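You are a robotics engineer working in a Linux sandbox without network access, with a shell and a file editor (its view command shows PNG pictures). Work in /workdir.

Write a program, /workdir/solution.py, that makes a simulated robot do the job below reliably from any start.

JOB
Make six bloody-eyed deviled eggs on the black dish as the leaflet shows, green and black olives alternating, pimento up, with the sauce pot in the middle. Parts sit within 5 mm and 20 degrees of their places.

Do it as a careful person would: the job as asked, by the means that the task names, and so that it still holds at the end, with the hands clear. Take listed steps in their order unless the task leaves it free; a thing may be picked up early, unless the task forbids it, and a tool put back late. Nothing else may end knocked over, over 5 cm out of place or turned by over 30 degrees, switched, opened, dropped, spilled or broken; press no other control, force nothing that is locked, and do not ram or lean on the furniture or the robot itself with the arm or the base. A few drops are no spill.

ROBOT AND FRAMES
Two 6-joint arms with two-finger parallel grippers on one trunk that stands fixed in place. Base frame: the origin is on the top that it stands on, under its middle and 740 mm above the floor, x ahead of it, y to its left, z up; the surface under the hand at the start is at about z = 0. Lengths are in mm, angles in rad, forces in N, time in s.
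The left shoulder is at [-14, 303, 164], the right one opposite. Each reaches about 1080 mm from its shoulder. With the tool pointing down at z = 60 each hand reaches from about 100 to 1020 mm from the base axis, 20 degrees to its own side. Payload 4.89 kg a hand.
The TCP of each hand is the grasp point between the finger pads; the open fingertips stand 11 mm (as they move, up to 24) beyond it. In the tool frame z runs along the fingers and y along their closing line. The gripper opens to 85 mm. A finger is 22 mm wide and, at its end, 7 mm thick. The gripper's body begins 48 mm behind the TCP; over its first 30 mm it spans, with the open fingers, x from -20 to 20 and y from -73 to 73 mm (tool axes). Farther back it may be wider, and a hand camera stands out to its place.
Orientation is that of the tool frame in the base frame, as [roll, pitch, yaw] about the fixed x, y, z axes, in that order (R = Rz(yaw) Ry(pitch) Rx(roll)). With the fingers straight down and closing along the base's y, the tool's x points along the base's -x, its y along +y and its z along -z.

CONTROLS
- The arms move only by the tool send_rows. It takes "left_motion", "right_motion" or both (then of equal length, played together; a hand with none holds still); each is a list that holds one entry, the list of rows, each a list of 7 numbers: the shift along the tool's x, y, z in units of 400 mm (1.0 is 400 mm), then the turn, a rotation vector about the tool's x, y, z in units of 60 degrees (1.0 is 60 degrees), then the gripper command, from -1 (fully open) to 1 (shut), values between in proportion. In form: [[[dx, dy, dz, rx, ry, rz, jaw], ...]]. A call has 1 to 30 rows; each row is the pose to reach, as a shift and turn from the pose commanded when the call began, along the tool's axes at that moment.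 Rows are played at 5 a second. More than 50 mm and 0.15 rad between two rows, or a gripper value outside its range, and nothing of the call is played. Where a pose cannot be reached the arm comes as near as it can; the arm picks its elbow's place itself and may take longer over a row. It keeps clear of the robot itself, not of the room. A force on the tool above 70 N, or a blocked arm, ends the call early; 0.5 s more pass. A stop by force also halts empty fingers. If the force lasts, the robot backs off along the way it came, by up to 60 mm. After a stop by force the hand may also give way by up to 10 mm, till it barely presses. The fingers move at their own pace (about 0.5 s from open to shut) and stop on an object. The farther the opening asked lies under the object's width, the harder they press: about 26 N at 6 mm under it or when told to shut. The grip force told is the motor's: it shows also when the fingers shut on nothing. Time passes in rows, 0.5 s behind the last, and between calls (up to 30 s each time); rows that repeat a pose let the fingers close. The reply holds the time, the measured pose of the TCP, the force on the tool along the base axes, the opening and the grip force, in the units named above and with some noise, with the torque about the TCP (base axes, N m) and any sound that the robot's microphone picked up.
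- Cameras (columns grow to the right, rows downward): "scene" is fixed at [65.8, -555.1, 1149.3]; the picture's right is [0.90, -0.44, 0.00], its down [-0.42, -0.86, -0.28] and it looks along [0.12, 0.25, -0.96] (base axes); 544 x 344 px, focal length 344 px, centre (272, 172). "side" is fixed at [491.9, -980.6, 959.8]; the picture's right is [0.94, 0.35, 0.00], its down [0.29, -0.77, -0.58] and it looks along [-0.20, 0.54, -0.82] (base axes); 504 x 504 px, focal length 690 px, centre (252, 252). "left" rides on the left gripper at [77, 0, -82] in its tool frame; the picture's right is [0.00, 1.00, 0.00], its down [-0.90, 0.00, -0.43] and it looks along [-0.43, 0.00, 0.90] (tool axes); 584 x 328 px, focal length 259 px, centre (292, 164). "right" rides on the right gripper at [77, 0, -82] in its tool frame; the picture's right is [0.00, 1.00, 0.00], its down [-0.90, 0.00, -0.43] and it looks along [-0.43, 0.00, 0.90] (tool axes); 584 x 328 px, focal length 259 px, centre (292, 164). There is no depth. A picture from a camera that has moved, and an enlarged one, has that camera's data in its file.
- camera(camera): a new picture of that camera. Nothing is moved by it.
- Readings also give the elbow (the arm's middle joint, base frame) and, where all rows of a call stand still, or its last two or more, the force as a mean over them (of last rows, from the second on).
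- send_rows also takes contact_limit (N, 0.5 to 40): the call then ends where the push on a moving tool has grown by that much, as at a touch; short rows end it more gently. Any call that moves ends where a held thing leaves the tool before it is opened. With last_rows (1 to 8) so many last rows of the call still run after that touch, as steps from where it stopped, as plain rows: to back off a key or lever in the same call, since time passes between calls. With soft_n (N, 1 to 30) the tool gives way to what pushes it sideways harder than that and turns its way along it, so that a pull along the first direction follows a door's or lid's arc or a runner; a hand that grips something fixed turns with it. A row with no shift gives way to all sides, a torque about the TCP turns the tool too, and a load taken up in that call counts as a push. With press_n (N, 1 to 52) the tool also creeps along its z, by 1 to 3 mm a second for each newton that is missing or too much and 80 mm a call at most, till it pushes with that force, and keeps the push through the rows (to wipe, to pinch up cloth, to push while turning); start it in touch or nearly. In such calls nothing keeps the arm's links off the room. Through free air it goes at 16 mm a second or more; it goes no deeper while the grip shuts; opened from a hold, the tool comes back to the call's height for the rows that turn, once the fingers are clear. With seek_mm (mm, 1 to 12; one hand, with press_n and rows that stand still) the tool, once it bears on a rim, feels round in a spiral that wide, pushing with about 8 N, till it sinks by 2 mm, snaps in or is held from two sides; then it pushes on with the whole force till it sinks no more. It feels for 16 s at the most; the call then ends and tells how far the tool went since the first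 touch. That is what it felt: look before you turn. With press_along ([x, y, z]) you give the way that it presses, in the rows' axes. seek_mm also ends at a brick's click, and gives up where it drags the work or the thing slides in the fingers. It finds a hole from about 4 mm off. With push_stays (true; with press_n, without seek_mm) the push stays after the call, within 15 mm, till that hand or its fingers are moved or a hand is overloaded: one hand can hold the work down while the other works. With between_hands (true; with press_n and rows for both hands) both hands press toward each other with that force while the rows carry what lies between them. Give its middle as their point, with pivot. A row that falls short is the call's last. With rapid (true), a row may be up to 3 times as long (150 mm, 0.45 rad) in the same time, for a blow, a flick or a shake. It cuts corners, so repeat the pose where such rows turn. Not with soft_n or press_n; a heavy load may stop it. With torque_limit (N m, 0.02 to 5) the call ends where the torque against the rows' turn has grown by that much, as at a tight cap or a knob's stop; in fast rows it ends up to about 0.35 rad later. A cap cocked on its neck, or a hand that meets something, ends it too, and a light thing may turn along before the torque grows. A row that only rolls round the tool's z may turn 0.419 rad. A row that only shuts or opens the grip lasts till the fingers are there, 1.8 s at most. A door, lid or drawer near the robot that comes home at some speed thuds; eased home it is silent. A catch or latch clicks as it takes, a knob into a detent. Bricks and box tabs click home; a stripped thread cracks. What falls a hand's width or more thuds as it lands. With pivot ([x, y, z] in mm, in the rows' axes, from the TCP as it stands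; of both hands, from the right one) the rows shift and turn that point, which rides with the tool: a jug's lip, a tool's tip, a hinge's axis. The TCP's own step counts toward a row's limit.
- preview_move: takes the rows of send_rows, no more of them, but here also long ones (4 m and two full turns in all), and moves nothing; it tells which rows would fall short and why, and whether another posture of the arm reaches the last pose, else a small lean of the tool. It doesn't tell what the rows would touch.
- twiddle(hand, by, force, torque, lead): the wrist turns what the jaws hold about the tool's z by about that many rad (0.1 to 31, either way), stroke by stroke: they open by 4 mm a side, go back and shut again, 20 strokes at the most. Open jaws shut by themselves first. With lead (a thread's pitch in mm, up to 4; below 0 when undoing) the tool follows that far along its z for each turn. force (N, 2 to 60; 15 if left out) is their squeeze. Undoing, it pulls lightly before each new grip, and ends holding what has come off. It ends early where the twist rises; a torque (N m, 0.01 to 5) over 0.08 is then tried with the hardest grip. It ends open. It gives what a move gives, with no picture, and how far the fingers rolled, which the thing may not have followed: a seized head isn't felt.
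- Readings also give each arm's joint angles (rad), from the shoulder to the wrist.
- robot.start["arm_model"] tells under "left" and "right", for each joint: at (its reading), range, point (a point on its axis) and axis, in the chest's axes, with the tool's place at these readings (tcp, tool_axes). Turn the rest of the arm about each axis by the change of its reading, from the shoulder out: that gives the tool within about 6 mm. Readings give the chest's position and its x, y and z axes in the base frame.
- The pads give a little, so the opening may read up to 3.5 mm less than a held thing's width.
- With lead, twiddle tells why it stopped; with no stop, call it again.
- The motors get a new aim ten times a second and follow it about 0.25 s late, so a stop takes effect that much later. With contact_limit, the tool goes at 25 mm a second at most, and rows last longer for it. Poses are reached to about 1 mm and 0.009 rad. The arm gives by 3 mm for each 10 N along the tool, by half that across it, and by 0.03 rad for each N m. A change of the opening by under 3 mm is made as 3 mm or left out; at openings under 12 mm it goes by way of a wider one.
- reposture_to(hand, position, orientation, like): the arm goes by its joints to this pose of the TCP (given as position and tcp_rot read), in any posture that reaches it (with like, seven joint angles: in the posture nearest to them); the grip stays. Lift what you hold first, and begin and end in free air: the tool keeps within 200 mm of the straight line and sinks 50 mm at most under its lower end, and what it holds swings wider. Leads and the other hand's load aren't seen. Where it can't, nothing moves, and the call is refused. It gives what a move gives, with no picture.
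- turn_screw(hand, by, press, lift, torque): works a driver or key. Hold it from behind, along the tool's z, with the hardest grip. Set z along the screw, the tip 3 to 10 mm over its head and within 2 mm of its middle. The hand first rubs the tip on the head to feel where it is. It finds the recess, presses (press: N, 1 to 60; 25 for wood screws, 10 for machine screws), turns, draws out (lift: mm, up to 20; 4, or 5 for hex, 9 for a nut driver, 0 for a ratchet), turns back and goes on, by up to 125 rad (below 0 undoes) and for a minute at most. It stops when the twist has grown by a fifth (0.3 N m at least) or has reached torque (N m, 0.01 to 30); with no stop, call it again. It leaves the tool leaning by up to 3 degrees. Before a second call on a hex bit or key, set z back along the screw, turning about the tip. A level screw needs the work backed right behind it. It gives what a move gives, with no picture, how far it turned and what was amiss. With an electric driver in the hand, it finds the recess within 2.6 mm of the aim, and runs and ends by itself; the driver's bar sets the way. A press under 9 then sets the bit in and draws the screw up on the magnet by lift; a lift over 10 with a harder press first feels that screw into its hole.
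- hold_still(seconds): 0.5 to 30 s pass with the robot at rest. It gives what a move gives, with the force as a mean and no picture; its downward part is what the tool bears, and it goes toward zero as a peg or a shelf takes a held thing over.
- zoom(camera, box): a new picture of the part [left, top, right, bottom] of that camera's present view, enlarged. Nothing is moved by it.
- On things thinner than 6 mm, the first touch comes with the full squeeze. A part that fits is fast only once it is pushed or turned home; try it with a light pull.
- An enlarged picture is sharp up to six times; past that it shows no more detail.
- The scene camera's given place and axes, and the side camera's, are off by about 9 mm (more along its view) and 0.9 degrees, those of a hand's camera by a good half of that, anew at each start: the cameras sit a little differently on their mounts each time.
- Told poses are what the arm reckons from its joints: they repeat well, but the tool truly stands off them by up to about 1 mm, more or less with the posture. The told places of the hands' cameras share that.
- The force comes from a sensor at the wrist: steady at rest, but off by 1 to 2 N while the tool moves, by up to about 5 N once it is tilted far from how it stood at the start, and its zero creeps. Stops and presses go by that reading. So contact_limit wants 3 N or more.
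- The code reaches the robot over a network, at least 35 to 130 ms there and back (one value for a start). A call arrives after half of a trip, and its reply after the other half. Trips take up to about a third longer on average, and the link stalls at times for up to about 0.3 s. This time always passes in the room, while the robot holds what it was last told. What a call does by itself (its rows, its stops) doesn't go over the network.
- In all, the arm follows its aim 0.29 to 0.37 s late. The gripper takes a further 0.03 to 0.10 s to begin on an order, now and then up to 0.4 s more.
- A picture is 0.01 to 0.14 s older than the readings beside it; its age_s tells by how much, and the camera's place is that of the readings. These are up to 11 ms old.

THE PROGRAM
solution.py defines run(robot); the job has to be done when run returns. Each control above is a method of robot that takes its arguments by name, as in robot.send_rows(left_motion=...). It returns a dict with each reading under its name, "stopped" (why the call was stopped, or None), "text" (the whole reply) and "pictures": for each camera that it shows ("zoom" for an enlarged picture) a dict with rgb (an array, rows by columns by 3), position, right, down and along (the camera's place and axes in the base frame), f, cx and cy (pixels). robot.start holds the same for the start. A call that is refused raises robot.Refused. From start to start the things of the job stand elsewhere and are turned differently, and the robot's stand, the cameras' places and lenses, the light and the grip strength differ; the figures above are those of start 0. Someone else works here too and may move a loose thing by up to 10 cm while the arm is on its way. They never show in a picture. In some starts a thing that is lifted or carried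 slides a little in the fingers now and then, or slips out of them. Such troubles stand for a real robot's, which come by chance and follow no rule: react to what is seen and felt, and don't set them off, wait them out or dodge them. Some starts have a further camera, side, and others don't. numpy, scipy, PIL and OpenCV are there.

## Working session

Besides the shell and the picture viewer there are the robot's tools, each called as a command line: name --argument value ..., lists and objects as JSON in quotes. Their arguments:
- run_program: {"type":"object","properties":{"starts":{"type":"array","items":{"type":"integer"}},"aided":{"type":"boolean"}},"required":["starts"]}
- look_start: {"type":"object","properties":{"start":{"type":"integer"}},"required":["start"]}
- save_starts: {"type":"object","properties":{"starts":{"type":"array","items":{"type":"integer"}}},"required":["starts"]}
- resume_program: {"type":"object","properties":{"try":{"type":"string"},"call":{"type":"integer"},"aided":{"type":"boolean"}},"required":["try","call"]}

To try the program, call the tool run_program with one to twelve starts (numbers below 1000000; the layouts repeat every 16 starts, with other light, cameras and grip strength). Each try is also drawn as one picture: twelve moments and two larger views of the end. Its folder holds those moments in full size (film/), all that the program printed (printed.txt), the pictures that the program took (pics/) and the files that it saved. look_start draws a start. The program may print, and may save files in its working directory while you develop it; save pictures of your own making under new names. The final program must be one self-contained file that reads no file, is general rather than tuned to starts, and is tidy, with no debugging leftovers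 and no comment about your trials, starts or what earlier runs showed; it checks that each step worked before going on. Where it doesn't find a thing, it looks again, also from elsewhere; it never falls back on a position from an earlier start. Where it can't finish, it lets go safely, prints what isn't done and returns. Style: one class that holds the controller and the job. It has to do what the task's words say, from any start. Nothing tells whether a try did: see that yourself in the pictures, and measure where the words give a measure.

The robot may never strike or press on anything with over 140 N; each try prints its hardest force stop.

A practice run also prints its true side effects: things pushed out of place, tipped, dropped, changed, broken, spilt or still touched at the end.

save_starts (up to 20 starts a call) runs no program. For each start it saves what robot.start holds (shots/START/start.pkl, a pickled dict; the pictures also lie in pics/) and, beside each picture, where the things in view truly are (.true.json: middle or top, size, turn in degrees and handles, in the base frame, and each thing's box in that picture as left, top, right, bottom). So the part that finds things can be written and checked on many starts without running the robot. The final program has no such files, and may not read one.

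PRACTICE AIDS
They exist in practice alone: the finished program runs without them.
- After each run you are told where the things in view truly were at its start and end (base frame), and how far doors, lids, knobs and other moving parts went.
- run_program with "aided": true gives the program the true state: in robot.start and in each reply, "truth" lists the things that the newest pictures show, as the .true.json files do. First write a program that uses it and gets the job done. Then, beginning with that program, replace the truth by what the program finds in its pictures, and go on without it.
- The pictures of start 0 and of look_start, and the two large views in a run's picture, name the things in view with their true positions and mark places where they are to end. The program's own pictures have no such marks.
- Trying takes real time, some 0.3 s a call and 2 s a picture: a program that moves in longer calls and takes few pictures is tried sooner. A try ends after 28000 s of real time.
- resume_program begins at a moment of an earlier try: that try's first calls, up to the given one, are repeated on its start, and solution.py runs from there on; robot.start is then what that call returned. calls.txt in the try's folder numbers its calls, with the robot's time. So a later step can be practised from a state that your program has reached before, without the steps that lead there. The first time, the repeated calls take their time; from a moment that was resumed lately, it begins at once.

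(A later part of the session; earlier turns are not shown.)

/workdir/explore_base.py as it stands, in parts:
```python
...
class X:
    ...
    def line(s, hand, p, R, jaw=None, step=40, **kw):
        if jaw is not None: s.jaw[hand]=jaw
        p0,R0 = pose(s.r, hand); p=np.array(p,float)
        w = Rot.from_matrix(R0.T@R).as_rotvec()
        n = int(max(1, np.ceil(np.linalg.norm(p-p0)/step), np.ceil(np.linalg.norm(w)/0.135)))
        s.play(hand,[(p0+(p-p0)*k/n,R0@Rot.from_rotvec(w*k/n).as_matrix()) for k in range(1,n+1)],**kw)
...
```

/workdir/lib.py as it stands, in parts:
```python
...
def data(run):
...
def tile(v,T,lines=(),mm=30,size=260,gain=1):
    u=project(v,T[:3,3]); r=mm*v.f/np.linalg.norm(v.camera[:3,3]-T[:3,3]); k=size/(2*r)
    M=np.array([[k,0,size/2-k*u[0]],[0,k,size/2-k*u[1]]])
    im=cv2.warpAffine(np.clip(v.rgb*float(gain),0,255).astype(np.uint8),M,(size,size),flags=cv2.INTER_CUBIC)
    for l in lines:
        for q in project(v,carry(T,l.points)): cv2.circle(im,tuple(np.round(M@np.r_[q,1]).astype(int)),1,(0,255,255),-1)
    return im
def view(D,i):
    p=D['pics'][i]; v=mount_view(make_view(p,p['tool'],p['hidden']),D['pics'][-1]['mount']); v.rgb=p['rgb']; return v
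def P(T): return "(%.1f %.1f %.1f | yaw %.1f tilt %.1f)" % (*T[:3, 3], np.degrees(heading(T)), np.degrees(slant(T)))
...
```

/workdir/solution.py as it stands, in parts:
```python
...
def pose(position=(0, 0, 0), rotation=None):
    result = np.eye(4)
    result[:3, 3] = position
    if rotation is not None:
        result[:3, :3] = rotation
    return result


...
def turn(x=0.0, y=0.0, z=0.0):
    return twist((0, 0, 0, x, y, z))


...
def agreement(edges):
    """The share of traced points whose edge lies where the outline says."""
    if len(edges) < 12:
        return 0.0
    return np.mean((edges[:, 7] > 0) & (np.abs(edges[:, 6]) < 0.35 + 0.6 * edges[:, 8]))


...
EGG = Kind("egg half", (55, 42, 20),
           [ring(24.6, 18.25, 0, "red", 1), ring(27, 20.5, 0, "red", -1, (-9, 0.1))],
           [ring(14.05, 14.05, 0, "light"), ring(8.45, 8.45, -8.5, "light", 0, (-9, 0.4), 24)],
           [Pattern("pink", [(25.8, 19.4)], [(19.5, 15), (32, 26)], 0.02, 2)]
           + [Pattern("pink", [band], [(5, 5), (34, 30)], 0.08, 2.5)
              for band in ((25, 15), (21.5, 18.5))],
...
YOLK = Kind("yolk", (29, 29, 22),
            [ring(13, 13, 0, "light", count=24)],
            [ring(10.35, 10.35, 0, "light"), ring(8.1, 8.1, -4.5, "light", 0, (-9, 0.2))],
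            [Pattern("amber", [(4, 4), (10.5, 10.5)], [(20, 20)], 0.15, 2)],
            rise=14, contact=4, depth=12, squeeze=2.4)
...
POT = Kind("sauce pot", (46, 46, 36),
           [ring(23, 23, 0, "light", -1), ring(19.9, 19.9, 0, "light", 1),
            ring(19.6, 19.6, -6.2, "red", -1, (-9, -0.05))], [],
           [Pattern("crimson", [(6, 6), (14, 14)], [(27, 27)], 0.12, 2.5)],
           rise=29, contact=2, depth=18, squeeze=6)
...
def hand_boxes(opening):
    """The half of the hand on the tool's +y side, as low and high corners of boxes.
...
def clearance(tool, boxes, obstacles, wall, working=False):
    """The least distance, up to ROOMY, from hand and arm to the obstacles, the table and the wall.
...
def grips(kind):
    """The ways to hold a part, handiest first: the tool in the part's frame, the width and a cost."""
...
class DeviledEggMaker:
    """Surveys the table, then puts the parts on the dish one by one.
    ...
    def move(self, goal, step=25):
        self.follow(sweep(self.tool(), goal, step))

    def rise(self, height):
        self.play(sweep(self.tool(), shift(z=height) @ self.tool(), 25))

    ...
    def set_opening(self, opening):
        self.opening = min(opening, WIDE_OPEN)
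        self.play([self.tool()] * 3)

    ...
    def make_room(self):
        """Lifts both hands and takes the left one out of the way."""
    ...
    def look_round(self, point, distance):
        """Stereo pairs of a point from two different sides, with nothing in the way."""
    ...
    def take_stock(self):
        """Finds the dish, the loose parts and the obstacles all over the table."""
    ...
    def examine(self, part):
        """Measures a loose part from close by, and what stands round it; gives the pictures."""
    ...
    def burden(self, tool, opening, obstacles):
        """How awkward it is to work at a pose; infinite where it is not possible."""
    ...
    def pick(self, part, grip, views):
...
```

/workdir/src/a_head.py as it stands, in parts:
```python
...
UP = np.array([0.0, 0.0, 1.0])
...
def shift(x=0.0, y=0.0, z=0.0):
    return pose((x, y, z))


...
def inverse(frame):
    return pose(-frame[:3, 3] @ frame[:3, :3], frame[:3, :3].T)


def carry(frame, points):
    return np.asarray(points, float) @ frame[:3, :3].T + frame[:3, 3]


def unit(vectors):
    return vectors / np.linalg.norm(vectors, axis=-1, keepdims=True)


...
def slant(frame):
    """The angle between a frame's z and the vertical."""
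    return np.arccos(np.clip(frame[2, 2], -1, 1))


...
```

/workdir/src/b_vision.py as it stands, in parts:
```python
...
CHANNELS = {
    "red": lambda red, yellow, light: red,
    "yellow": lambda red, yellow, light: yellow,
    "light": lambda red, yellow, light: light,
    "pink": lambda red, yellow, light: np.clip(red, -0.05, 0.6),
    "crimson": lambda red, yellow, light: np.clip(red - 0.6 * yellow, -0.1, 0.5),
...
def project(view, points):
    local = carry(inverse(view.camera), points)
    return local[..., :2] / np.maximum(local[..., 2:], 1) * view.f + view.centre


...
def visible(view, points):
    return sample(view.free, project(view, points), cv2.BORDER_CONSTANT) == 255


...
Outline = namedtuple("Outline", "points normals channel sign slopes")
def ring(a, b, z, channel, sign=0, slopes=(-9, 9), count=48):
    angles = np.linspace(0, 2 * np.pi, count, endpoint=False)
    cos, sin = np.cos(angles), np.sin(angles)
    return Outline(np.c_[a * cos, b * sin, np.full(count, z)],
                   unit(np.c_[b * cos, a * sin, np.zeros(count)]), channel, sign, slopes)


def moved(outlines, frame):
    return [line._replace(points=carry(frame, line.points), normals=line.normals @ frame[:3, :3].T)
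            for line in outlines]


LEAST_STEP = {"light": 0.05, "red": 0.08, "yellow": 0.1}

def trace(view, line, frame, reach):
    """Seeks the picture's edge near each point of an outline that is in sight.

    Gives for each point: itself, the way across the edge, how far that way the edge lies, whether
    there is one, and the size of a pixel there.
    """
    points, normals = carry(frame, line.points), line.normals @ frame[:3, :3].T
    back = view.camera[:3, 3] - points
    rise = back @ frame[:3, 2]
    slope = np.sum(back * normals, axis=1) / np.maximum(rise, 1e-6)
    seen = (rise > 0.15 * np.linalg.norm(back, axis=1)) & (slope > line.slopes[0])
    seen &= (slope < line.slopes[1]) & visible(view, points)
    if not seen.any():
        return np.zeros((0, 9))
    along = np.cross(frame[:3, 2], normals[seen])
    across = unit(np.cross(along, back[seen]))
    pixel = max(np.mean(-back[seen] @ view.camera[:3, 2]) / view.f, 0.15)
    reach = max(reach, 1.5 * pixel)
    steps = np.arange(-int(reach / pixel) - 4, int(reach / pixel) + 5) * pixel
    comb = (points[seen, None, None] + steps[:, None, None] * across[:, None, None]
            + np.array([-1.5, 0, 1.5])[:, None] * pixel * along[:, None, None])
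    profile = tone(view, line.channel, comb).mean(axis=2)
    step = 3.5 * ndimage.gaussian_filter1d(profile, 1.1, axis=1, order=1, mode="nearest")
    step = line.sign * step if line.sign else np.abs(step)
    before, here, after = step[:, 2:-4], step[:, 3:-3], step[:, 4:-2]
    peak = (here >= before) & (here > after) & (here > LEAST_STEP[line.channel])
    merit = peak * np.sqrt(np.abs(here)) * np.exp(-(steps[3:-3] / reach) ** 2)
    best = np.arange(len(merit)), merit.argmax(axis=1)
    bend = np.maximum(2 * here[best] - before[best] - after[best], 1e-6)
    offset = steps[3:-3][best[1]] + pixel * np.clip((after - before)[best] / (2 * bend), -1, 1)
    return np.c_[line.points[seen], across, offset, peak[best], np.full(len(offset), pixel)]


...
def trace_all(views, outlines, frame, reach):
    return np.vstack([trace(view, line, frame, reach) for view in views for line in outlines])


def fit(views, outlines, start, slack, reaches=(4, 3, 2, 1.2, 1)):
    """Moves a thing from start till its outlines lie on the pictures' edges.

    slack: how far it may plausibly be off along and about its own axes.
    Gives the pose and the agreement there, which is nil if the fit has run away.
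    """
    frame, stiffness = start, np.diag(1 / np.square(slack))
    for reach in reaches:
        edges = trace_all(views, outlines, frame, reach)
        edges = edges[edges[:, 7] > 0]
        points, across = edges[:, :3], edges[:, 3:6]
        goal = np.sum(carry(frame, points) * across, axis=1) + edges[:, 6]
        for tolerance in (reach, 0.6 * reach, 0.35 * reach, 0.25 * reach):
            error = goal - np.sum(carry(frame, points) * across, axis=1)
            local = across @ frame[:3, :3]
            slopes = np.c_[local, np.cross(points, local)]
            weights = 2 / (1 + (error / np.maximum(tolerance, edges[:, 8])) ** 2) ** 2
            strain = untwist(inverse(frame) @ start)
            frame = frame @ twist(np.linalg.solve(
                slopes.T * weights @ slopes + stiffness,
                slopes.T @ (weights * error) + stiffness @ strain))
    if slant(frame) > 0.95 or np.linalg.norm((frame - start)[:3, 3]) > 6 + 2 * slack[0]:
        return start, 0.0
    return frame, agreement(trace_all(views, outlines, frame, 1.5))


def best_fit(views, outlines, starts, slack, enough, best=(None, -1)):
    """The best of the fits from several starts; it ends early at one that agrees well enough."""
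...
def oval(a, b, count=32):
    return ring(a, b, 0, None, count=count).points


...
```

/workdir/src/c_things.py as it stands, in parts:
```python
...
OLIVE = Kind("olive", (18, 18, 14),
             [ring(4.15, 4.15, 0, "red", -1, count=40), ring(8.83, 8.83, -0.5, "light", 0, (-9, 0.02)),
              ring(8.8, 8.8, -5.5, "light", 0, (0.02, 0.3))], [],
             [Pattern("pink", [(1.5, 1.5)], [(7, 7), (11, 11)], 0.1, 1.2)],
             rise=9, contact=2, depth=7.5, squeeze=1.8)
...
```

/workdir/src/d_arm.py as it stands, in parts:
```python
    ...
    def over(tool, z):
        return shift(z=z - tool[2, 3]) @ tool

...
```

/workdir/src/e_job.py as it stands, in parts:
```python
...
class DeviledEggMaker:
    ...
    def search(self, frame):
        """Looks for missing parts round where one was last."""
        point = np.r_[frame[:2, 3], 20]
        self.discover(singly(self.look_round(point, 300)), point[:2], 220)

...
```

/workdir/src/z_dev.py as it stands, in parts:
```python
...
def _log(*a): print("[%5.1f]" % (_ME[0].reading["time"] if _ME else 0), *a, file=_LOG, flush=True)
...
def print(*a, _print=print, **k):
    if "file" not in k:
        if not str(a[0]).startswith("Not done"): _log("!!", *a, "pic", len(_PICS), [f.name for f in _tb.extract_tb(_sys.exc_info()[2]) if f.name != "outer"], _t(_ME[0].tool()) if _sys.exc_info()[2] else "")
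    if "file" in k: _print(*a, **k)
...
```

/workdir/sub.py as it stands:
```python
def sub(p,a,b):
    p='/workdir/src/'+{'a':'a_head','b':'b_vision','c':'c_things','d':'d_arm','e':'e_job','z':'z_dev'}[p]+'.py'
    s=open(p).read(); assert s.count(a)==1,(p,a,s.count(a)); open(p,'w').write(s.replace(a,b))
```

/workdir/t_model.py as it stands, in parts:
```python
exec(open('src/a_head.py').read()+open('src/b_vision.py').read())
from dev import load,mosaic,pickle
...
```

View /workdir/view/a.png

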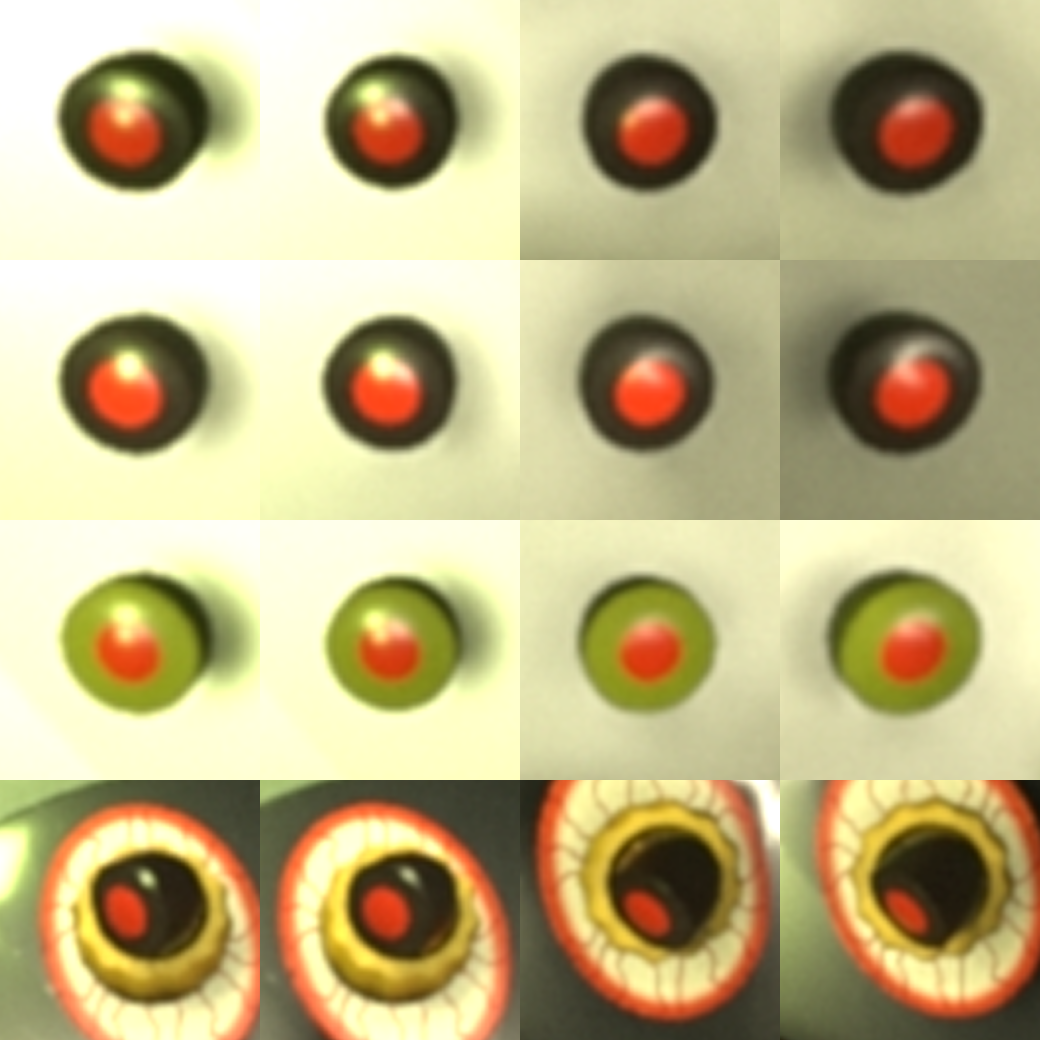

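```bash
cd /workdir; cat > t_p.py <<'E'
from lib import *
import os,re
CHANNELS['ruddy']=lambda red,yellow,light: red*np.exp(light)/100
LEAST_STEP['ruddy']=0.1
for run in ['022_start6','022_start9','022_start8','022_start7','022_start2','022_start13','022_start0','018_start3','018_start12','018_start10','016_start4']:
    D=data(run); out={}
    for l in open(f'runs/{run}/log.txt'):
        m=re.search(r'examine olive (\w+) \((\S+) (\S+) (\S+) .*pic (\d+)',l)
        if not m or float(m[4])>25: continue
        n=int(m[5]); vs=[view(D,i) for i in range(n-4,n)]
        g=shift(float(m[2]),float(m[3]),17.)
        for ch,r in (('red',4.15),('ruddy',4.0)):
            L=[ring(r,r,0,ch,-1,count=40)]+OLIVE.rim[1:]
            f,a=fit(vs,L,g,(6,6,6,1e-3,1e-3,.01))
            e=trace_all(vs,L[:1],f,1.5); nrm=unit(e[:,:3]*(1,1,0)); s=np.sign(np.sum(e[:,3:6]*nrm,1))
            out.setdefault((m[1],ch),[]).append((a,r+np.median(e[:,6]*s),f[2,3]))
    print(run,{k:np.round(np.mean(v,0),2).tolist() for k,v in out.items()},flush=True)
E
python t_p.py
```

```text
022_start6 {('green', 'red'): [0.91, 3.94, 17.21], ('green', 'ruddy'): [0.98, 4.03, 17.51], ('black', 'red'): [0.62, 4.94, 16.52], ('black', 'ruddy'): [0.77, 4.5, 16.82]}
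022_start9 {('green', 'red'): [0.92, 3.98, 17.45], ('green', 'ruddy'): [0.95, 4.04, 17.72], ('black', 'red'): [0.69, 4.78, 16.79], ('black', 'ruddy'): [0.85, 4.39, 17.14]}
022_start8 {('green', 'red'): [0.93, 3.98, 18.39], ('green', 'ruddy'): [0.97, 4.02, 18.58], ('black', 'red'): [0.78, 4.72, 18.44], ('black', 'ruddy'): [0.98, 4.25, 18.54]}
022_start7 {('green', 'red'): [0.92, 3.95, 17.87], ('green', 'ruddy'): [0.98, 4.0, 18.04], ('black', 'red'): [0.83, 4.67, 18.22], ('black', 'ruddy'): [0.98, 4.19, 18.23]}
022_start2 {('green', 'red'): [0.93, 3.96, 16.73], ('green', 'ruddy'): [0.98, 4.02, 16.93], ('black', 'red'): [0.71, 4.78, 16.55], ('black', 'ruddy'): [0.94, 4.36, 16.75]}
022_start13 {('green', 'red'): [0.93, 3.96, 16.84], ('green', 'ruddy'): [0.98, 4.05, 16.98], ('black', 'red'): [0.81, 4.7, 17.1], ('black', 'ruddy'): [0.99, 4.29, 17.28]}
022_start0 {('green', 'red'): [0.93, 3.98, 17.46], ('green', 'ruddy'): [1.0, 4.05, 17.62], ('black', 'red'): [0.78, 4.7, 17.42], ('black', 'ruddy'): [0.98, 4.29, 17.61]}
018_start3 {('green', 'red'): [0.94, 4.01, 18.01], ('green', 'ruddy'): [0.98, 4.05, 18.15], ('black', 'red'): [0.86, 4.64, 18.24], ('black', 'ruddy'): [0.97, 4.24, 18.18]}
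018_start12 {('green', 'red'): [0.92, 3.94, 17.65], ('green', 'ruddy'): [0.97, 4.03, 17.91], ('black', 'red'): [0.72, 4.74, 17.35], ('black', 'ruddy'): [0.91, 4.41, 17.54]}
018_start10 {('green', 'red'): [0.92, 3.99, 17.62], ('green', 'ruddy'): [0.97, 4.05, 17.75], ('black', 'red'): [0.76, 4.75, 17.46], ('black', 'ruddy'): [0.96, 4.31, 17.59]}
016_start4 {('green', 'red'): [0.89, 4.05, 17.3], ('green', 'ruddy'): [0.92, 4.05, 17.5], ('black', 'red'): [0.77, 4.76, 16.99], ('black', 'ruddy'): [0.96, 4.4, 17.17]}
```

```bash
cd /workdir; sed -i "s|CHANNELS\['ruddy'\]=.*|CHANNELS['ruddy']=lambda red,yellow,light: np.expm1(red)*np.exp(light+(yellow-red)/3)/100|; s|(('red',4.15),('ruddy',4.0))|(('ruddy',4.1),)|" t_p.py; python t_p.py
```

```text
022_start6 {('green', 'ruddy'): [0.97, 4.02, 17.45], ('black', 'ruddy'): [0.91, 4.33, 17.53]}
022_start9 {('green', 'ruddy'): [0.94, 4.05, 17.64], ('black', 'ruddy'): [0.93, 4.27, 17.55]}
022_start8 {('green', 'ruddy'): [0.97, 4.02, 18.54], ('black', 'ruddy'): [0.96, 4.15, 18.51]}
022_start7 {('green', 'ruddy'): [0.95, 4.0, 17.99], ('black', 'ruddy'): [0.96, 4.09, 18.23]}
022_start2 {('green', 'ruddy'): [0.96, 4.02, 16.88], ('black', 'ruddy'): [0.94, 4.24, 16.95]}
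022_start13 {('green', 'ruddy'): [0.97, 4.03, 16.95], ('black', 'ruddy'): [0.98, 4.16, 17.38]}
022_start0 {('green', 'ruddy'): [0.99, 4.04, 17.58], ('black', 'ruddy'): [0.97, 4.18, 17.69]}
018_start3 {('green', 'ruddy'): [0.97, 4.05, 18.1], ('black', 'ruddy'): [0.97, 4.14, 18.15]}
018_start12 {('green', 'ruddy'): [0.95, 4.02, 17.84], ('black', 'ruddy'): [0.95, 4.28, 17.83]}
018_start10 {('green', 'ruddy'): [0.95, 4.05, 17.72], ('black', 'ruddy'): [0.94, 4.19, 17.64]}
016_start4 {('green', 'ruddy'): [0.9, 4.07, 17.45], ('black', 'ruddy'): [0.97, 4.29, 17.38]}
```

```bash
cd /workdir; python - <<'E'
from sub import sub
sub('b','''    "pink": lambda''','''    "ruddy": lambda red, yellow, light: np.expm1(red) * np.exp(light + (yellow - red) / 3) / 100,
    "pink": lambda''')
sub('b','LEAST_STEP = {"light": 0.05, "red": 0.08, "yellow": 0.1}','LEAST_STEP = {"light": 0.05, "red": 0.08, "yellow": 0.1, "ruddy": 0.1}')
sub('c','ring(4.15, 4.15, 0, "red", -1, count=40)','ring(4.12, 4.12, 0, "ruddy", -1, count=40)')
sub('e','''            yaw = max(np.radians(np.arange(-180, 180, 2)), key=lambda yaw: agreement(
                trace_all(close, outlines[2:], frame @ turn(z=former + yaw), 2)) - 0.03 * abs(yaw))
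            frame, agreed = fit(close, outlines, frame @ turn(z=former + yaw), slack)
''','''            turned = [pose(frame[:3, 3]) @ turn(z=former + yaw) for yaw in np.radians(np.arange(-30, 30, 2))]
            frame = max(turned, key=lambda frame: agreement(trace_all(close, outlines[2:], frame, 2)))
            frame, agreed = fit(close, outlines, frame, slack)
''')
E
cat build.sh
cat > src/y_tip.py <<'E'


def _tip(self, part, angle, height):
    views = self.examine(part)
    obstacles = self.obstacles(part)
    for grip in sorted(grips(part.kind), key=lambda g: -g.family[0] + g.family[1]):
        if grip.family[0] > 0.6: continue
        tool = part.pose @ grip.tool
        c = part.pose[:3, 3] + (0, 0, height)
        goal = pose(c) @ turn(*(-angle * tool[:3, 1])) @ pose(-part.pose[:3, 3]) @ tool
        if self.burden(tool, grip.width + 11, obstacles) < 1.5 and clearance(goal, hand_boxes(grip.width + 11), obstacles, self.wall) > 5 and clearance(shift(z=60) @ goal, hand_boxes(grip.width + 11), obstacles, self.wall) > 5:
            break
    else:
        raise RuntimeError("no tipping grip")
    self.pick(part, grip, views)
    self.move(shift(z=20) @ goal)
    self.move(goal)
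    self.held = None
    self.set_opening(grip.width + 11)
    self.rise(60)
    return c
def _make(self):
    self.make_room(); self.take_stock()
    todo = [p for k in (POT, OLIVE, YOLK) for p in self.loose if p.kind is k] + [p for p in self.loose if p.kind is EGG][:2]
    for n, part in enumerate(todo):
        try:
            c = _tip(self, part, (1.3, 1.0, 1.45)[n % 3], (40, 28, 50)[n % 3] if part.kind is not EGG else 50)
            self.robot.hold_still(seconds=1.5)
            c[2] = 15
            first = len(_PICS)
            self.look_round(c, 190)
            r = self.robot.camera(camera="right")
            _log("TIPPED", part.kind.name, part.colour, c, "pics", first, len(_PICS), [(t["name"], t["centre"], t["yaw"], t["tilt"]) for t in r["truth"] if np.linalg.norm(np.subtract(t["centre"], c)) < 70 or t["tilt"] > 5])
        except (RuntimeError, self.robot.Refused) as trouble:
            print("Setback:", trouble)
            self.held = None
DeviledEggMaker.make = _make
E
cat > build.sh <<'E'
#!/bin/bash
cd /workdir
cat src/[a-e]_*.py > solution.py
[ "$1" = final ] || cat src/z_dev.py >> solution.py
[ -f "src/y_$1.py" ] && cat "src/y_$1.py" >> solution.py
python -m py_compile solution.py && wc -l solution.py
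E
./build.sh tip
```

```text
#!/bin/bash
cd /workdir; cat src/[a-e]_*.py > solution.py
[ "$1" = final ] || cat src/z_dev.py >> solution.py
python3 -m py_compile solution.py && wc -l solution.py
1487 solution.py
```

run_program --starts '[0,7]' --aided true

```text
start 0: the program ran to its end; ended at 561 s after 435 calls; force stops 0; side effects: none; picture: runs/023_start0/film.png
truly, at the start (base frame, mm): deviled egg dish middle [373.0, -308.0, 8.0], turned -91.0 degrees; yolk ball middle [215.0, -488.0, 15.0], turned -86.0 degrees; green olive middle [321.0, -487.0, 11.0], turned -86.0 degrees; dyed egg half middle [100.0, -88.0, 10.0], turned 77.0 degrees; yolk ball middle [219.0, -550.0, 15.0], turned -86.0 degrees; black olive middle [325.0, -543.0, 11.0], turned -86.0 degrees; dyed egg half middle [232.0, -134.0, 19.0], turned 114.0 degrees; yolk ball middle [223.0, -612.0, 15.0], turned -86.0 degrees; green olive middle [375.0, -596.0, 11.0], turned -86.0 degrees; dyed egg half middle [319.0, -127.0, 19.0], turned 124.0 degrees; yolk ball middle [273.0, -484.0, 15.0], turned -86.0 degrees; black olive middle [329.0, -599.0, 11.0], turned -86.0 degrees; dyed egg half middle [528.0, -71.0, 10.0], turned -88.0 degrees; yolk ball middle [277.0, -546.0, 15.0], turned -86.0 degrees; green olive middle [371.0, -540.0, 11.0], turned -86.0 degrees; dyed egg half middle [406.0, -99.0, 19.0], turned 134.0 degrees
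truly, at the end (base frame, mm): deviled egg dish middle [373.0, -308.0, 8.0], turned -91.0 degrees; dyed egg half middle [109.0, -264.0, 10.0], turned -135.0 degrees; yolk ball middle [215.0, -488.0, 15.0], turned -86.0 degrees; green olive middle [321.0, -486.0, 12.0], turned -53.0 degrees; dyed egg half middle [100.0, -88.0, 10.0], turned 77.0 degrees; yolk ball middle [219.0, -550.0, 15.0], turned -86.0 degrees; black olive middle [324.0, -544.0, 12.0], turned -62.0 degrees; dyed egg half middle [232.0, -134.0, 19.0], turned 114.0 degrees; yolk ball middle [220.0, -630.0, 17.0], turned -65.0 degrees; green olive middle [375.0, -595.0, 12.0], turned -77.0 degrees; dyed egg half middle [309.0, -106.0, 19.0], turned 118.0 degrees; yolk ball middle [273.0, -484.0, 15.0], turned -86.0 degrees; black olive middle [344.0, -617.0, 12.0], turned 134.0 degrees; dyed egg half middle [528.0, -71.0, 10.0], turned -88.0 degrees; yolk ball middle [266.0, -572.0, 15.0], turned -66.0 degrees; green olive middle [372.0, -540.0, 12.0], turned -62.0 degrees
placed 0 setbacks 4

start 7: the program ran to its end; ended at 407 s after 316 calls; force stops 0; side effects: none; picture: runs/023_start7/film.png
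truly, at the start (base frame, mm): deviled egg dish middle [339.0, -117.0, 8.0], turned -93.0 degrees; dyed egg half middle [373.0, 89.0, 19.0], turned -154.0 degrees; yolk ball middle [219.0, -293.0, 15.0], turned -87.0 degrees; green olive middle [326.0, -293.0, 11.0], turned -87.0 degrees; dyed egg half middle [157.0, -176.0, 10.0], turned 149.0 degrees; yolk ball middle [223.0, -355.0, 15.0], turned -87.0 degrees; black olive middle [328.0, -349.0, 11.0], turned -87.0 degrees; dyed egg half middle [441.0, 203.0, 12.0], turned 11.0 degrees; yolk ball middle [226.0, -417.0, 15.0], turned -87.0 degrees; green olive middle [377.0, -403.0, 11.0], turned -87.0 degrees; dyed egg half middle [135.0, 128.0, 10.0], turned 119.0 degrees; yolk ball middle [277.0, -290.0, 15.0], turned -87.0 degrees; black olive middle [331.0, -405.0, 11.0], turned -87.0 degrees; dyed egg half middle [279.0, 59.0, 19.0], turned 138.0 degrees; yolk ball middle [280.0, -352.0, 15.0], turned -87.0 degrees; green olive middle [374.0, -347.0, 11.0], turned -87.0 degrees
truly, at the end (base frame, mm): deviled egg dish middle [339.0, -117.0, 8.0], turned -93.0 degrees; dyed egg half middle [373.0, 89.0, 19.0], turned -154.0 degrees; yolk ball middle [219.0, -293.0, 15.0], turned -87.0 degrees; green olive middle [311.0, -320.0, 11.0], turned -84.0 degrees; dyed egg half middle [157.0, -176.0, 10.0], turned 149.0 degrees; yolk ball middle [223.0, -355.0, 15.0], turned -87.0 degrees; black olive middle [336.0, -358.0, 11.0], turned -64.0 degrees; dyed egg half middle [441.0, 203.0, 12.0], turned 11.0 degrees; yolk ball middle [226.0, -417.0, 15.0], turned -87.0 degrees; green olive middle [377.0, -403.0, 11.0], turned -87.0 degrees; dyed egg half middle [135.0, 128.0, 10.0], turned 119.0 degrees;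 yolk ball middle [272.0, -283.0, 17.0], turned -102.0 degrees; black olive middle [331.0, -405.0, 11.0], turned -87.0 degrees; dyed egg half middle [292.0, 47.0, 19.0], turned 138.0 degrees; yolk ball middle [280.0, -352.0, 15.0], turned -87.0 degrees; green olive middle [373.0, -349.0, 12.0], turned -47.0 degrees
placed 0 setbacks 10
```

```bash
cd /workdir; for s in 0 7; do grep -E 'TIPPED|!!' runs/023_start$s/log.txt | sed 's/\.0\b//g; s/yolk ball/Y/g; s/ olive/O/g; s/dyed egg half/E/g' | cut -c1-330; echo; done
```

```text
[150.4] !! Setback: no tipping grip pic 41 ['_make', '_tip'] (417.7 -423.2 110.5 | yaw 67 tilt 0)
[186.5] TIPPEDO green [ 322.14 -486.67   15.  ] pics 46 50 [('greenO', [321, -486, 12], -53, 79), ('blackO', [325, -543, 11], -86, 0), ('Y', [273, -484, 15], -86, 0)]
[221.3] TIPPEDO green [ 371.66 -539.36   15.  ] pics 55 59 [('greenO', [321, -486, 12], -53, 79), ('blackO', [325, -543, 11], -86, 0), ('greenO', [375, -596, 11], -86, 0), ('greenO', [372, -540, 12], -62, 79)]
[252.1] TIPPEDO green [ 375.6  -595.29   15.  ] pics 64 68 [('greenO', [321, -486, 12], -53, 79), ('greenO', [375, -595, 12], -77, 79), ('blackO', [329, -599, 11], -86, 0), ('greenO', [372, -540, 12], -62, 79)]
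[285] TIPPEDO black [ 326.05 -542.6    15.  ] pics 73 77 [('greenO', [321, -486, 12], -53, 79), ('blackO', [324, -544, 12], -62, 79), ('greenO', [375, -595, 12], -77, 79), ('blackO', [329, -599, 11], -86, 0), ('Y', [277, -546, 15], -86, 0), ('greenO', [372, -540, 12], -62, 79)]
[319.5] TIPPEDO black [ 329.74 -598.34   15.  ] pics 82 86 [('greenO', [321, -486, 12], -53, 79), ('blackO', [324, -544, 12], -62, 79), ('greenO', [375, -595, 12], -77, 79), ('blackO', [344, -617, 12], 134, 79), ('greenO', [372, -540, 12], -62, 79)]
[355.7] TIPPEDO black [ 367.96 -483.74   15.  ] pics 91 95 [('greenO', [321, -486, 12], -53, 79), ('blackO', [324, -544, 12], -62, 79), ('greenO', [375, -595, 12], -77, 79), ('blackO', [344, -617, 12], 134, 79), ('greenO', [372, -540, 12], -62, 79)]
[387.2] TIPPED yolk  [ 282.25 -607.79   15.  ] pics 100 104 [('greenO', [321, -486, 12], -53, 79), ('blackO', [324, -544, 12], -62, 79), ('Y', [223, -612, 15], -86, 0), ('greenO', [375, -595, 12], -77, 79), ('blackO', [344, -617, 12], 134, 79), ('Y', [277, -546, 15], -86, 0), ('greenO', [372, -540, 12], -62, 79)]
[427.2] TIPPED yolk  [ 277.97 -545.8    15.  ] pics 109 113 [('greenO', [321, -486, 12], -53, 79), ('Y', [219, -550, 15], -86, 0), ('blackO', [324, -544, 12], -62, 79), ('greenO', [375, -595, 12], -77, 79), ('Y', [273, -484, 15], -86, 0), ('blackO', [344, -617, 12], 134, 79), ('Y', [266, -572, 15], -66, 0), ('greenO', [372, -540
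[433.9] !! Setback: no tipping grip pic 117 ['_make', '_tip'] (194.4 -570.5 79.6 | yaw -58 tilt 26)
[440.6] !! Setback: no tipping grip pic 121 ['_make', '_tip'] (359.5 -490.1 80.5 | yaw -51 tilt 26)
[447.3] !! Setback: no tipping grip pic 125 ['_make', '_tip'] (226.2 -635.3 79.5 | yaw -39 tilt 26)
[484.2] TIPPED yolk  [ 224.43 -611.89   15.  ] pics 130 134 [('greenO', [321, -486, 12], -53, 79), ('Y', [219, -550, 15], -86, 0), ('blackO', [324, -544, 12], -62, 79), ('Y', [220, -630, 17], -65, 70), ('greenO', [375, -595, 12], -77, 79), ('blackO', [344, -617, 12], 134, 79), ('Y', [266, -572, 15], -66, 0), ('greenO', [372, -54
[528.4] TIPPED egg half  [ 319.31 -126.84   15.  ] pics 139 143 [('greenO', [321, -486, 12], -53, 79), ('blackO', [324, -544, 12], -62, 79), ('Y', [220, -630, 17], -65, 70), ('greenO', [375, -595, 12], -77, 79), ('E', [309, -106, 19], 118, 0), ('blackO', [344, -617, 12], 134, 79), ('greenO', [372, -540, 12], -62, 79)]
[560.5] TIPPED egg half  [406.45 -99.14  15.  ] pics 148 152 [('greenO', [321, -486, 12], -53, 79), ('blackO', [324, -544, 12], -62, 79), ('Y', [220, -630, 17], -65, 70), ('greenO', [375, -595, 12], -77, 79), ('blackO', [344, -617, 12], 134, 79), ('greenO', [372, -540, 12], -62, 79), ('E', [374, -63, 19], -173, 0)]

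[175.9] TIPPED sauce pot  [ 460.55 -295.15   15.  ] pics 43 47 [('E', [441, 203, 12], 11, 19)]
[182.3] !! Setback: no tipping grip pic 51 ['_make', '_tip'] (328.4 -332.4 73.3 | yaw 77 tilt 26)
[211.3] !! Setback: the fingers found noO pic 56 ['_make', '_tip', 'pick', 'squeeze'] (326.4 -285.4 36.5 | yaw 88 tilt 33)
[248.8] TIPPEDO green [ 373.9  -346.49   15.  ] pics 61 65 [('greenO', [311, -320, 11], -84, 0), ('blackO', [328, -349, 11], -87, 0), ('E', [441, 203, 12], 11, 19), ('greenO', [377, -403, 11], -87, 0), ('greenO', [373, -349, 12], -47, 79)]
[282.7] TIPPEDO black [ 328.43 -348.82   15.  ] pics 70 74 [('greenO', [311, -320, 11], -84, 0), ('blackO', [336, -358, 11], -64, 0), ('E', [441, 203, 12], 11, 19), ('blackO', [331, -405, 11], -87, 0), ('Y', [280, -352, 15], -87, 0), ('greenO', [373, -349, 12], -47, 79)]
[288.2] !! Setback: no tipping grip pic 78 ['_make', '_tip'] (456.9 -298.1 72.4 | yaw -52 tilt 26)
[296.5] !! Setback: no tipping grip pic 82 ['_make', '_tip'] (358.2 -418.2 99.8 | yaw 3 tilt 0)
[302.9] !! Setback: no tipping grip pic 86 ['_make', '_tip'] (290 -283.4 101.1 | yaw 18 tilt 0)
[309.5] !! Setback: no tipping grip pic 90 ['_make', '_tip'] (267 -351.6 93.8 | yaw 4 tilt 12)
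[344.3] TIPPED yolk  [ 277.11 -289.4    15.  ] pics 95 99 [('Y', [219, -293, 15], -87, 0), ('greenO', [311, -320, 11], -84, 0), ('E', [441, 203, 12], 11, 19), ('Y', [272, -283, 17], -102, 70), ('Y', [280, -352, 15], -87, 0), ('greenO', [373, -349, 12], -47, 79)]
[350.7] !! Setback: no tipping grip pic 103 ['_make', '_tip'] (282.8 -318.7 100.7 | yaw 97 tilt 0)
[357.7] !! Setback: no tipping grip pic 107 ['_make', '_tip'] (229.8 -342.4 72 | yaw 76 tilt 40)
[364.4] !! Setback: no tipping grip pic 111 ['_make', '_tip'] (280.7 -368 100.6 | yaw 76 tilt 11)
[400.4] TIPPED egg half  [278.72  58.74  15.  ] pics 116 120 [('E', [441, 203, 12], 11, 19), ('Y', [272, -283, 17], -102, 70), ('E', [292, 47, 19], 138, 0), ('greenO', [373, -349, 12], -47, 79)]
[407.2] !! Setback: no tipping grip pic 124 ['_make', '_tip'] (165.5 121.5 100.2 | yaw -38 tilt 0)
```

```bash
cd /workdir; cat > t_p.py <<'E'
from lib import *
from PIL import Image
rows=[]
for run,first,c,mm in (('023_start0',46,(321,-486,12),20),('023_start0',73,(324,-544,12),20),('023_start0',130,(220,-630,17),26),('023_start7',95,(272,-283,17),26),('023_start7',43,(460,-295,20),60)):
    D=data(run)
    rows.append(np.hstack([tile(view(D,i),shift(*c),(),mm,240,1.2) for i in range(first,first+4)]))
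Image.fromarray(np.vstack(rows)).save('view/a.png')
E
python t_p.py
```

```text
(no output)
```

View /workdir/view/a.png

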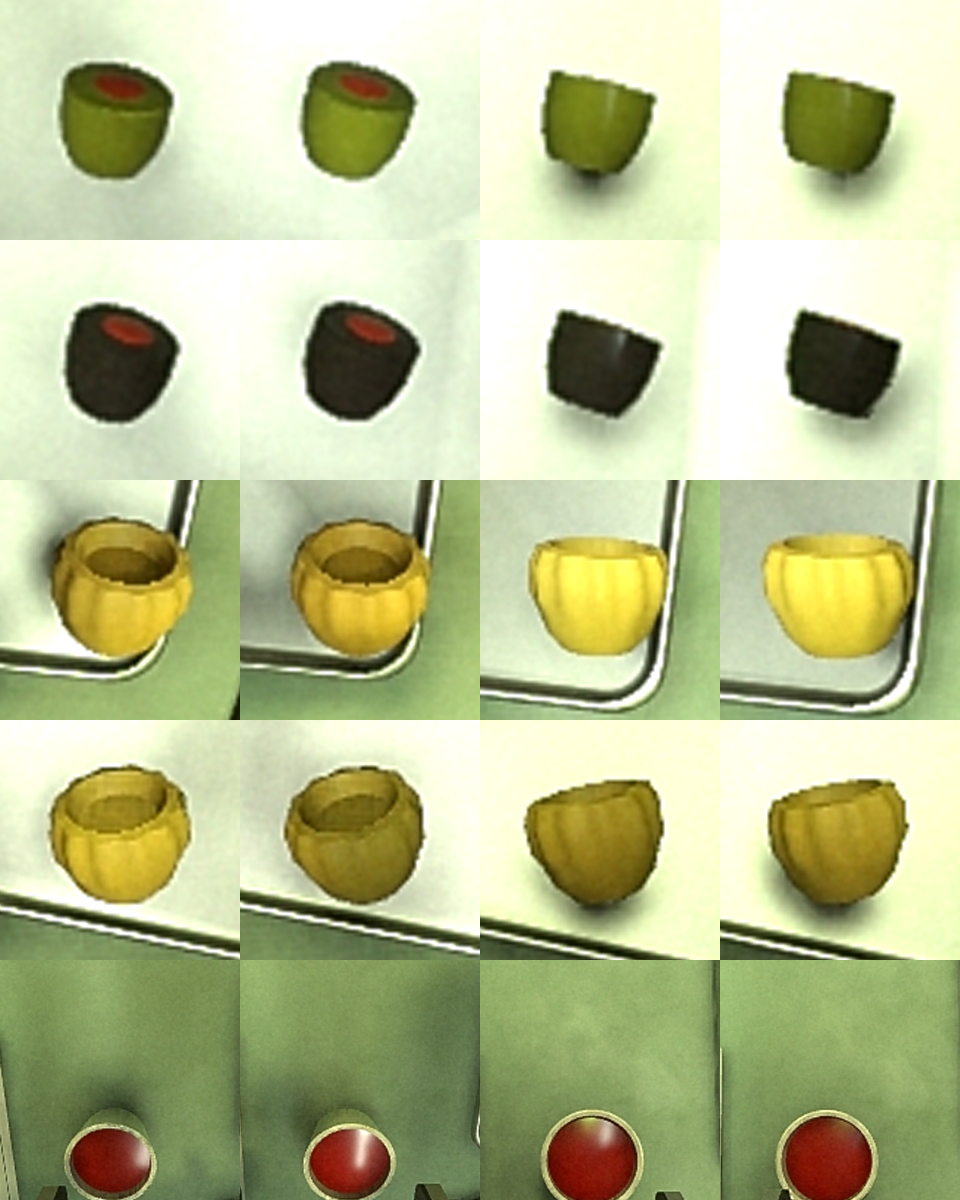

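```bash
cd /workdir; cp -r src src_v2; python - <<'E'
from sub import sub
sub('b','''def moved(outlines, frame):''','''def shell(profile, channel, sign=0):
    """The outline of a round thing that has fallen over. profile: pairs of radius and height."""
    return Outline(np.vstack([ring(r, r, z, channel).points for r, z in profile]), None, channel, sign, None)


def moved(outlines, frame):''')
sub('b','''def trace(view, line, frame, reach):''','''def facing(view, line, frame):
    """The points of an outline that a view has on an edge, and the edge's way at each of them."""
    if line.normals is None:
        pixels = project(view, carry(frame, line.points)).astype(np.float32)
        loop = cv2.convexHull(pixels, clockwise=True, returnPoints=False).ravel()
        loop = np.r_[loop, loop[0]]
        run = np.r_[0, np.cumsum(np.linalg.norm(np.diff(pixels[loop], axis=0), axis=1))]
        points = np.c_[tuple(np.interp(np.arange(64) * run[-1] / 64, run, axis) for axis in line.points[loop].T)]
        along = unit(np.roll(points, -1, axis=0) - np.roll(points, 1, axis=0))
        seen = np.full(len(points), slant(frame) > FALLEN)
    else:
        points, along = line.points, np.cross(UP, line.normals)
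        back = carry(inverse(frame), view.camera[:3, 3]) - points
        slope = np.sum(back * line.normals, axis=1) / np.maximum(back[:, 2], 1e-6)
        seen = (unit(back)[:, 2] > 0.15) & (slope > line.slopes[0]) & (slope < line.slopes[1])
    seen &= visible(view, carry(frame, points))
    return points[seen], along[seen] @ frame[:3, :3].T


def trace(view, line, frame, reach):''')
s=open('src/b_vision.py').read()
a=s.index('    points, normals = carry(frame, line.points), line.normals @ frame[:3, :3].T\n'); b=s.index('    reach = max(reach, 1.5 * pixel)')
s=s[:a]+'''    own, along = facing(view, line, frame)
    if not len(own):
        return np.zeros((0, 9))
    points = carry(frame, own)
    back = view.camera[:3, 3] - points
    across = unit(np.cross(along, back))
    pixel = max(np.mean(-back @ view.camera[:3, 2]) / view.f, 0.15)
'''+s[b:]
s=s.replace('comb = (points[seen, None, None] +','comb = (points[:, None, None] +').replace('np.c_[line.points[seen], across','np.c_[own, across')
s=s.replace('LEAST_STEP = {','FALLEN = 0.95\nLEAST_STEP = {')
s=s.replace('if slant(frame) > 0.95 or np.linalg.norm','if slant(inverse(start) @ frame) > 0.9 or np.linalg.norm')
open('src/b_vision.py','w').write(s)
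E
cat > t_p.py <<'E'
from lib import *
from PIL import Image
SETS={'olive':(OLIVE,[(9,0),(8.8,-4),(7.8,-9),(5.5,-14)],'light',0,[('023_start0',46,(321,-486,12)),('023_start0',55,(372,-540,12)),('023_start0',73,(324,-544,12)),('023_start7',61,(373,-349,12))]),
 'yolk':(YOLK,[(13,0),(14.3,-3),(14,-8),(11.5,-15),(7,-22)],'yellow',-1,[('023_start0',130,(220,-630,17)),('023_start7',95,(272,-283,17))]),
 'pot':(POT,[(23,0),(17.5,-36)],'light',0,[('022_start6',246,(400,-608,22))])}
rows=[]
for name,(kind,prof,ch,sg,cases) in SETS.items():
    L=kind.rim+kind.hollow+[shell(prof,ch,sg)]; h=kind.size[2]; E=[]
    for run,first,c in cases:
        D=data(run); vs=[view(D,i) for i in range(first,first+4)]
        starts=[pose(c)@turn(z=a)@turn(y=1.35)@shift(z=h/2) for a in np.arange(8)*np.pi/4]
        if name=='pot': starts=[pose(s)@q for s in np.vstack([oval(0,0,1) if 0 else np.zeros((1,3)),oval(10,10,6)]) for q in starts]
        t=time.time(); f,a=best_fit(vs,L,starts,(6,6,6,.3,.3,.01),0.99)
        print(name,P(f),'%.2f'%a,carry(f,(0,0,-h/2)),'%.2fs'%(time.time()-t),[round(float(agreement(trace_all(vs,[l],f,1.5))),2) for l in L])
        e=trace_all(vs,L[-1:],f,1.5); e=e[e[:,7]>0]; E.append(np.c_[e[:,:3],e[:,3:6]@f[:3,:3],e[:,6]])
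    rows.append(np.hstack([tile(v,f@shift(z=-h/2),(),kind.size[0],260) for v in vs]))
    E=np.vstack(E); side=np.abs(E[:,5])<0.7
    for z0 in np.arange(0.5,-h,-h/8):
        m=side&(E[:,2]<=z0)&(E[:,2]>z0-h/8)
        if m.any(): print('   z %.1f r %.2f off %.2f n %d'%(E[m,2].mean(),np.hypot(*E[m,:2].T).mean(),np.median(E[m,6]),m.sum()))
    print('   top %.2f bottom %.2f'%(np.median(E[E[:,5]>0.8,6]),np.median(E[E[:,5]<-0.8,6])))
Image.fromarray(np.vstack(rows)).save('view/a.png')
E
python t_p.py
```

```text
olive (317.9 -490.9 13.2 | yaw -90.8 tilt 80.1) 0.99 [ 322.53 -485.82   12.04] 0.56s [1.0, 1.0, 0.0, 0.98]
olive (367.2 -543.3 13.4 | yaw 179.1 tilt 79.8) 1.00 [ 373.16 -539.78   12.12] 0.33s [1.0, 1.0, 0.0, 1.0]
olive (319.5 -547.0 13.1 | yaw -133.7 tilt 79.7) 0.97 [ 325.37 -543.43   11.88] 0.55s [1.0, 1.0, 0.0, 0.95]
olive (376.7 -343.1 14.1 | yaw 44.0 tilt 79.7) 0.99 [ 372.63 -348.68   12.85] 0.13s [1.0, 1.0, 0.0, 0.99]
   z -0.3 r 8.98 off -0.54 n 86
   z -2.2 r 8.89 off -0.21 n 62
   z -4.0 r 8.77 off -0.08 n 59
   z -5.7 r 8.46 off 0.14 n 62
   z -7.5 r 8.09 off 0.20 n 60
   z -9.3 r 7.66 off 0.21 n 68
   z -11.0 r 6.88 off 0.30 n 60
   z -12.7 r 6.10 off 0.18 n 60
   z -13.9 r 5.55 off -0.06 n 26
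   top -0.16 bottom -0.28
yolk (230.7 -628.2 18.9 | yaw 1.2 tilt 70.2) 0.77 [ 220.4  -629.44   15.16] 0.47s [0.66, 0.77, 0.68, 0.84]
yolk (276.4 -291.3 20.1 | yaw -85.2 tilt 70.5) 0.75 [ 271.89 -281.94   16.44] 0.57s [0.72, 0.62, 0.6, 0.91]
   z -0.6 r 13.26 off -0.66 n 49
   z -3.4 r 14.25 off -0.22 n 48
   z -6.2 r 14.11 off 0.08 n 26
   z -8.7 r 13.74 off 0.37 n 43
   z -11.9 r 12.62 off 0.48 n 30
   z -14.8 r 11.54 off 0.34 n 41
   z -17.4 r 9.93 off 0.62 n 31
   z -20.2 r 8.16 off 0.28 n 27
   z -21.9 r 7.03 off -0.21 n 21
   top -0.28 bottom -0.60
pot (365.5 -606.9 22.9 | yaw 179.8 tilt 84.6) 0.28 [ 383.43 -606.83   21.22] 3.64s [0.02, 0.51, 0.0, 0.35]
   z -1.6 r 22.75 off 0.14 n 8
   z -5.5 r 22.17 off -0.13 n 3
   z -9.3 r 21.58 off -0.44 n 1
   z -25.1 r 19.16 off -0.02 n 3
   z -28.8 r 18.59 off 0.27 n 4
   z -32.5 r 18.03 off -0.38 n 7
   z -36.0 r 17.50 off -1.10 n 2
   top -0.04 bottom 0.74
```

```bash
cd /workdir; python - <<'E'
import re
s=open('t_p.py').read()
s=s.replace("[(9,0),(8.8,-4),(7.8,-9),(5.5,-14)]","[(8.5,-.15),(8.75,-3),(8.4,-7),(7.3,-11),(5.4,-13.7)]").replace("[(13,0),(14.3,-3),(14,-8),(11.5,-15),(7,-22)]","[(12.6,-.2),(14.1,-3.5),(14.2,-8),(12,-14.5),(10.3,-18),(6.8,-21.5)]").replace("(400,-608,22)","(400,-622,22)")
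s=s.replace("rows=[]","rows=[]\nD=data('022_start6'); v=view(D,246); r=v.camera[:3,:3]@np.r_[(np.array([217,146])-v.centre)/v.f,1]; c0=v.camera[:3,3]+r*(20-v.camera[2,3])/r[2]; print(c0); SETS['pot'][4][0]=('022_start6',246,c0)",1)
open('t_p.py','w').write(s)
E
python t_p.py
```

```text
[ 412.   -646.14   20.  ]
olive (317.8 -491.0 13.6 | yaw -176.5 tilt 79.2) 0.98 [ 322.5  -485.9    12.24] 0.65s [1.0, 1.0, 0.0, 0.98]
olive (367.2 -543.3 13.8 | yaw -178.9 tilt 78.0) 1.00 [ 373.11 -539.79   12.31] 0.37s [1.0, 1.0, 0.0, 1.0]
olive (319.4 -547.1 13.5 | yaw -180.0 tilt 79.1) 1.00 [ 325.29 -543.51   12.21] 0.38s [1.0, 1.0, 0.0, 1.0]
olive (376.7 -343.1 14.4 | yaw 44.9 tilt 77.9) 1.00 [ 372.66 -348.63   12.96] 0.15s [1.0, 1.0, 0.0, 1.0]
   z -0.4 r 8.52 off -0.09 n 72
   z -2.2 r 8.68 off -0.01 n 61
   z -3.8 r 8.68 off 0.01 n 66
   z -5.7 r 8.52 off 0.07 n 58
   z -7.3 r 8.29 off 0.07 n 69
   z -9.1 r 7.82 off 0.13 n 56
   z -10.9 r 7.28 off 0.02 n 83
   z -12.6 r 6.20 off 0.18 n 65
   z -13.7 r 5.40 off 0.14 n 14
   top -0.01 bottom -0.00
yolk (230.7 -628.3 19.1 | yaw 1.2 tilt 69.8) 0.80 [ 220.45 -629.44   15.32] 0.66s [0.66, 0.78, 0.7, 0.91]
yolk (276.4 -291.4 20.3 | yaw -85.0 tilt 69.9) 0.80 [ 271.9  -282.07   16.56] 0.66s [0.76, 0.66, 0.62, 0.99]
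   z -0.8 r 12.87 off -0.27 n 51
   z -3.7 r 14.06 off -0.10 n 45
   z -6.5 r 14.17 off 0.05 n 28
   z -8.8 r 13.92 off 0.17 n 46
   z -11.9 r 12.89 off 0.18 n 25
   z -14.6 r 11.91 off 0.02 n 39
   z -17.8 r 10.39 off 0.06 n 62
   top -0.14 bottom 0.00
pot (408.5 -662.5 25.2 | yaw -89.2 tilt 81.3) 0.51 [ 410.27 -644.75   22.44] 3.19s [0.22, 0.65, 0.14, 0.62]
   z -1.6 r 22.75 off -1.41 n 12
   z -6.1 r 22.07 off -1.46 n 16
   z -10.7 r 21.36 off -1.11 n 14
   z -15.2 r 20.68 off -0.79 n 15
   z -19.9 r 19.96 off -0.68 n 15
   z -24.4 r 19.27 off -0.46 n 14
   z -28.7 r 18.61 off -0.39 n 14
   z -33.1 r 17.95 off -0.89 n 14
   z -35.9 r 17.50 off -0.72 n 7
   top -0.04 bottom 0.56
```

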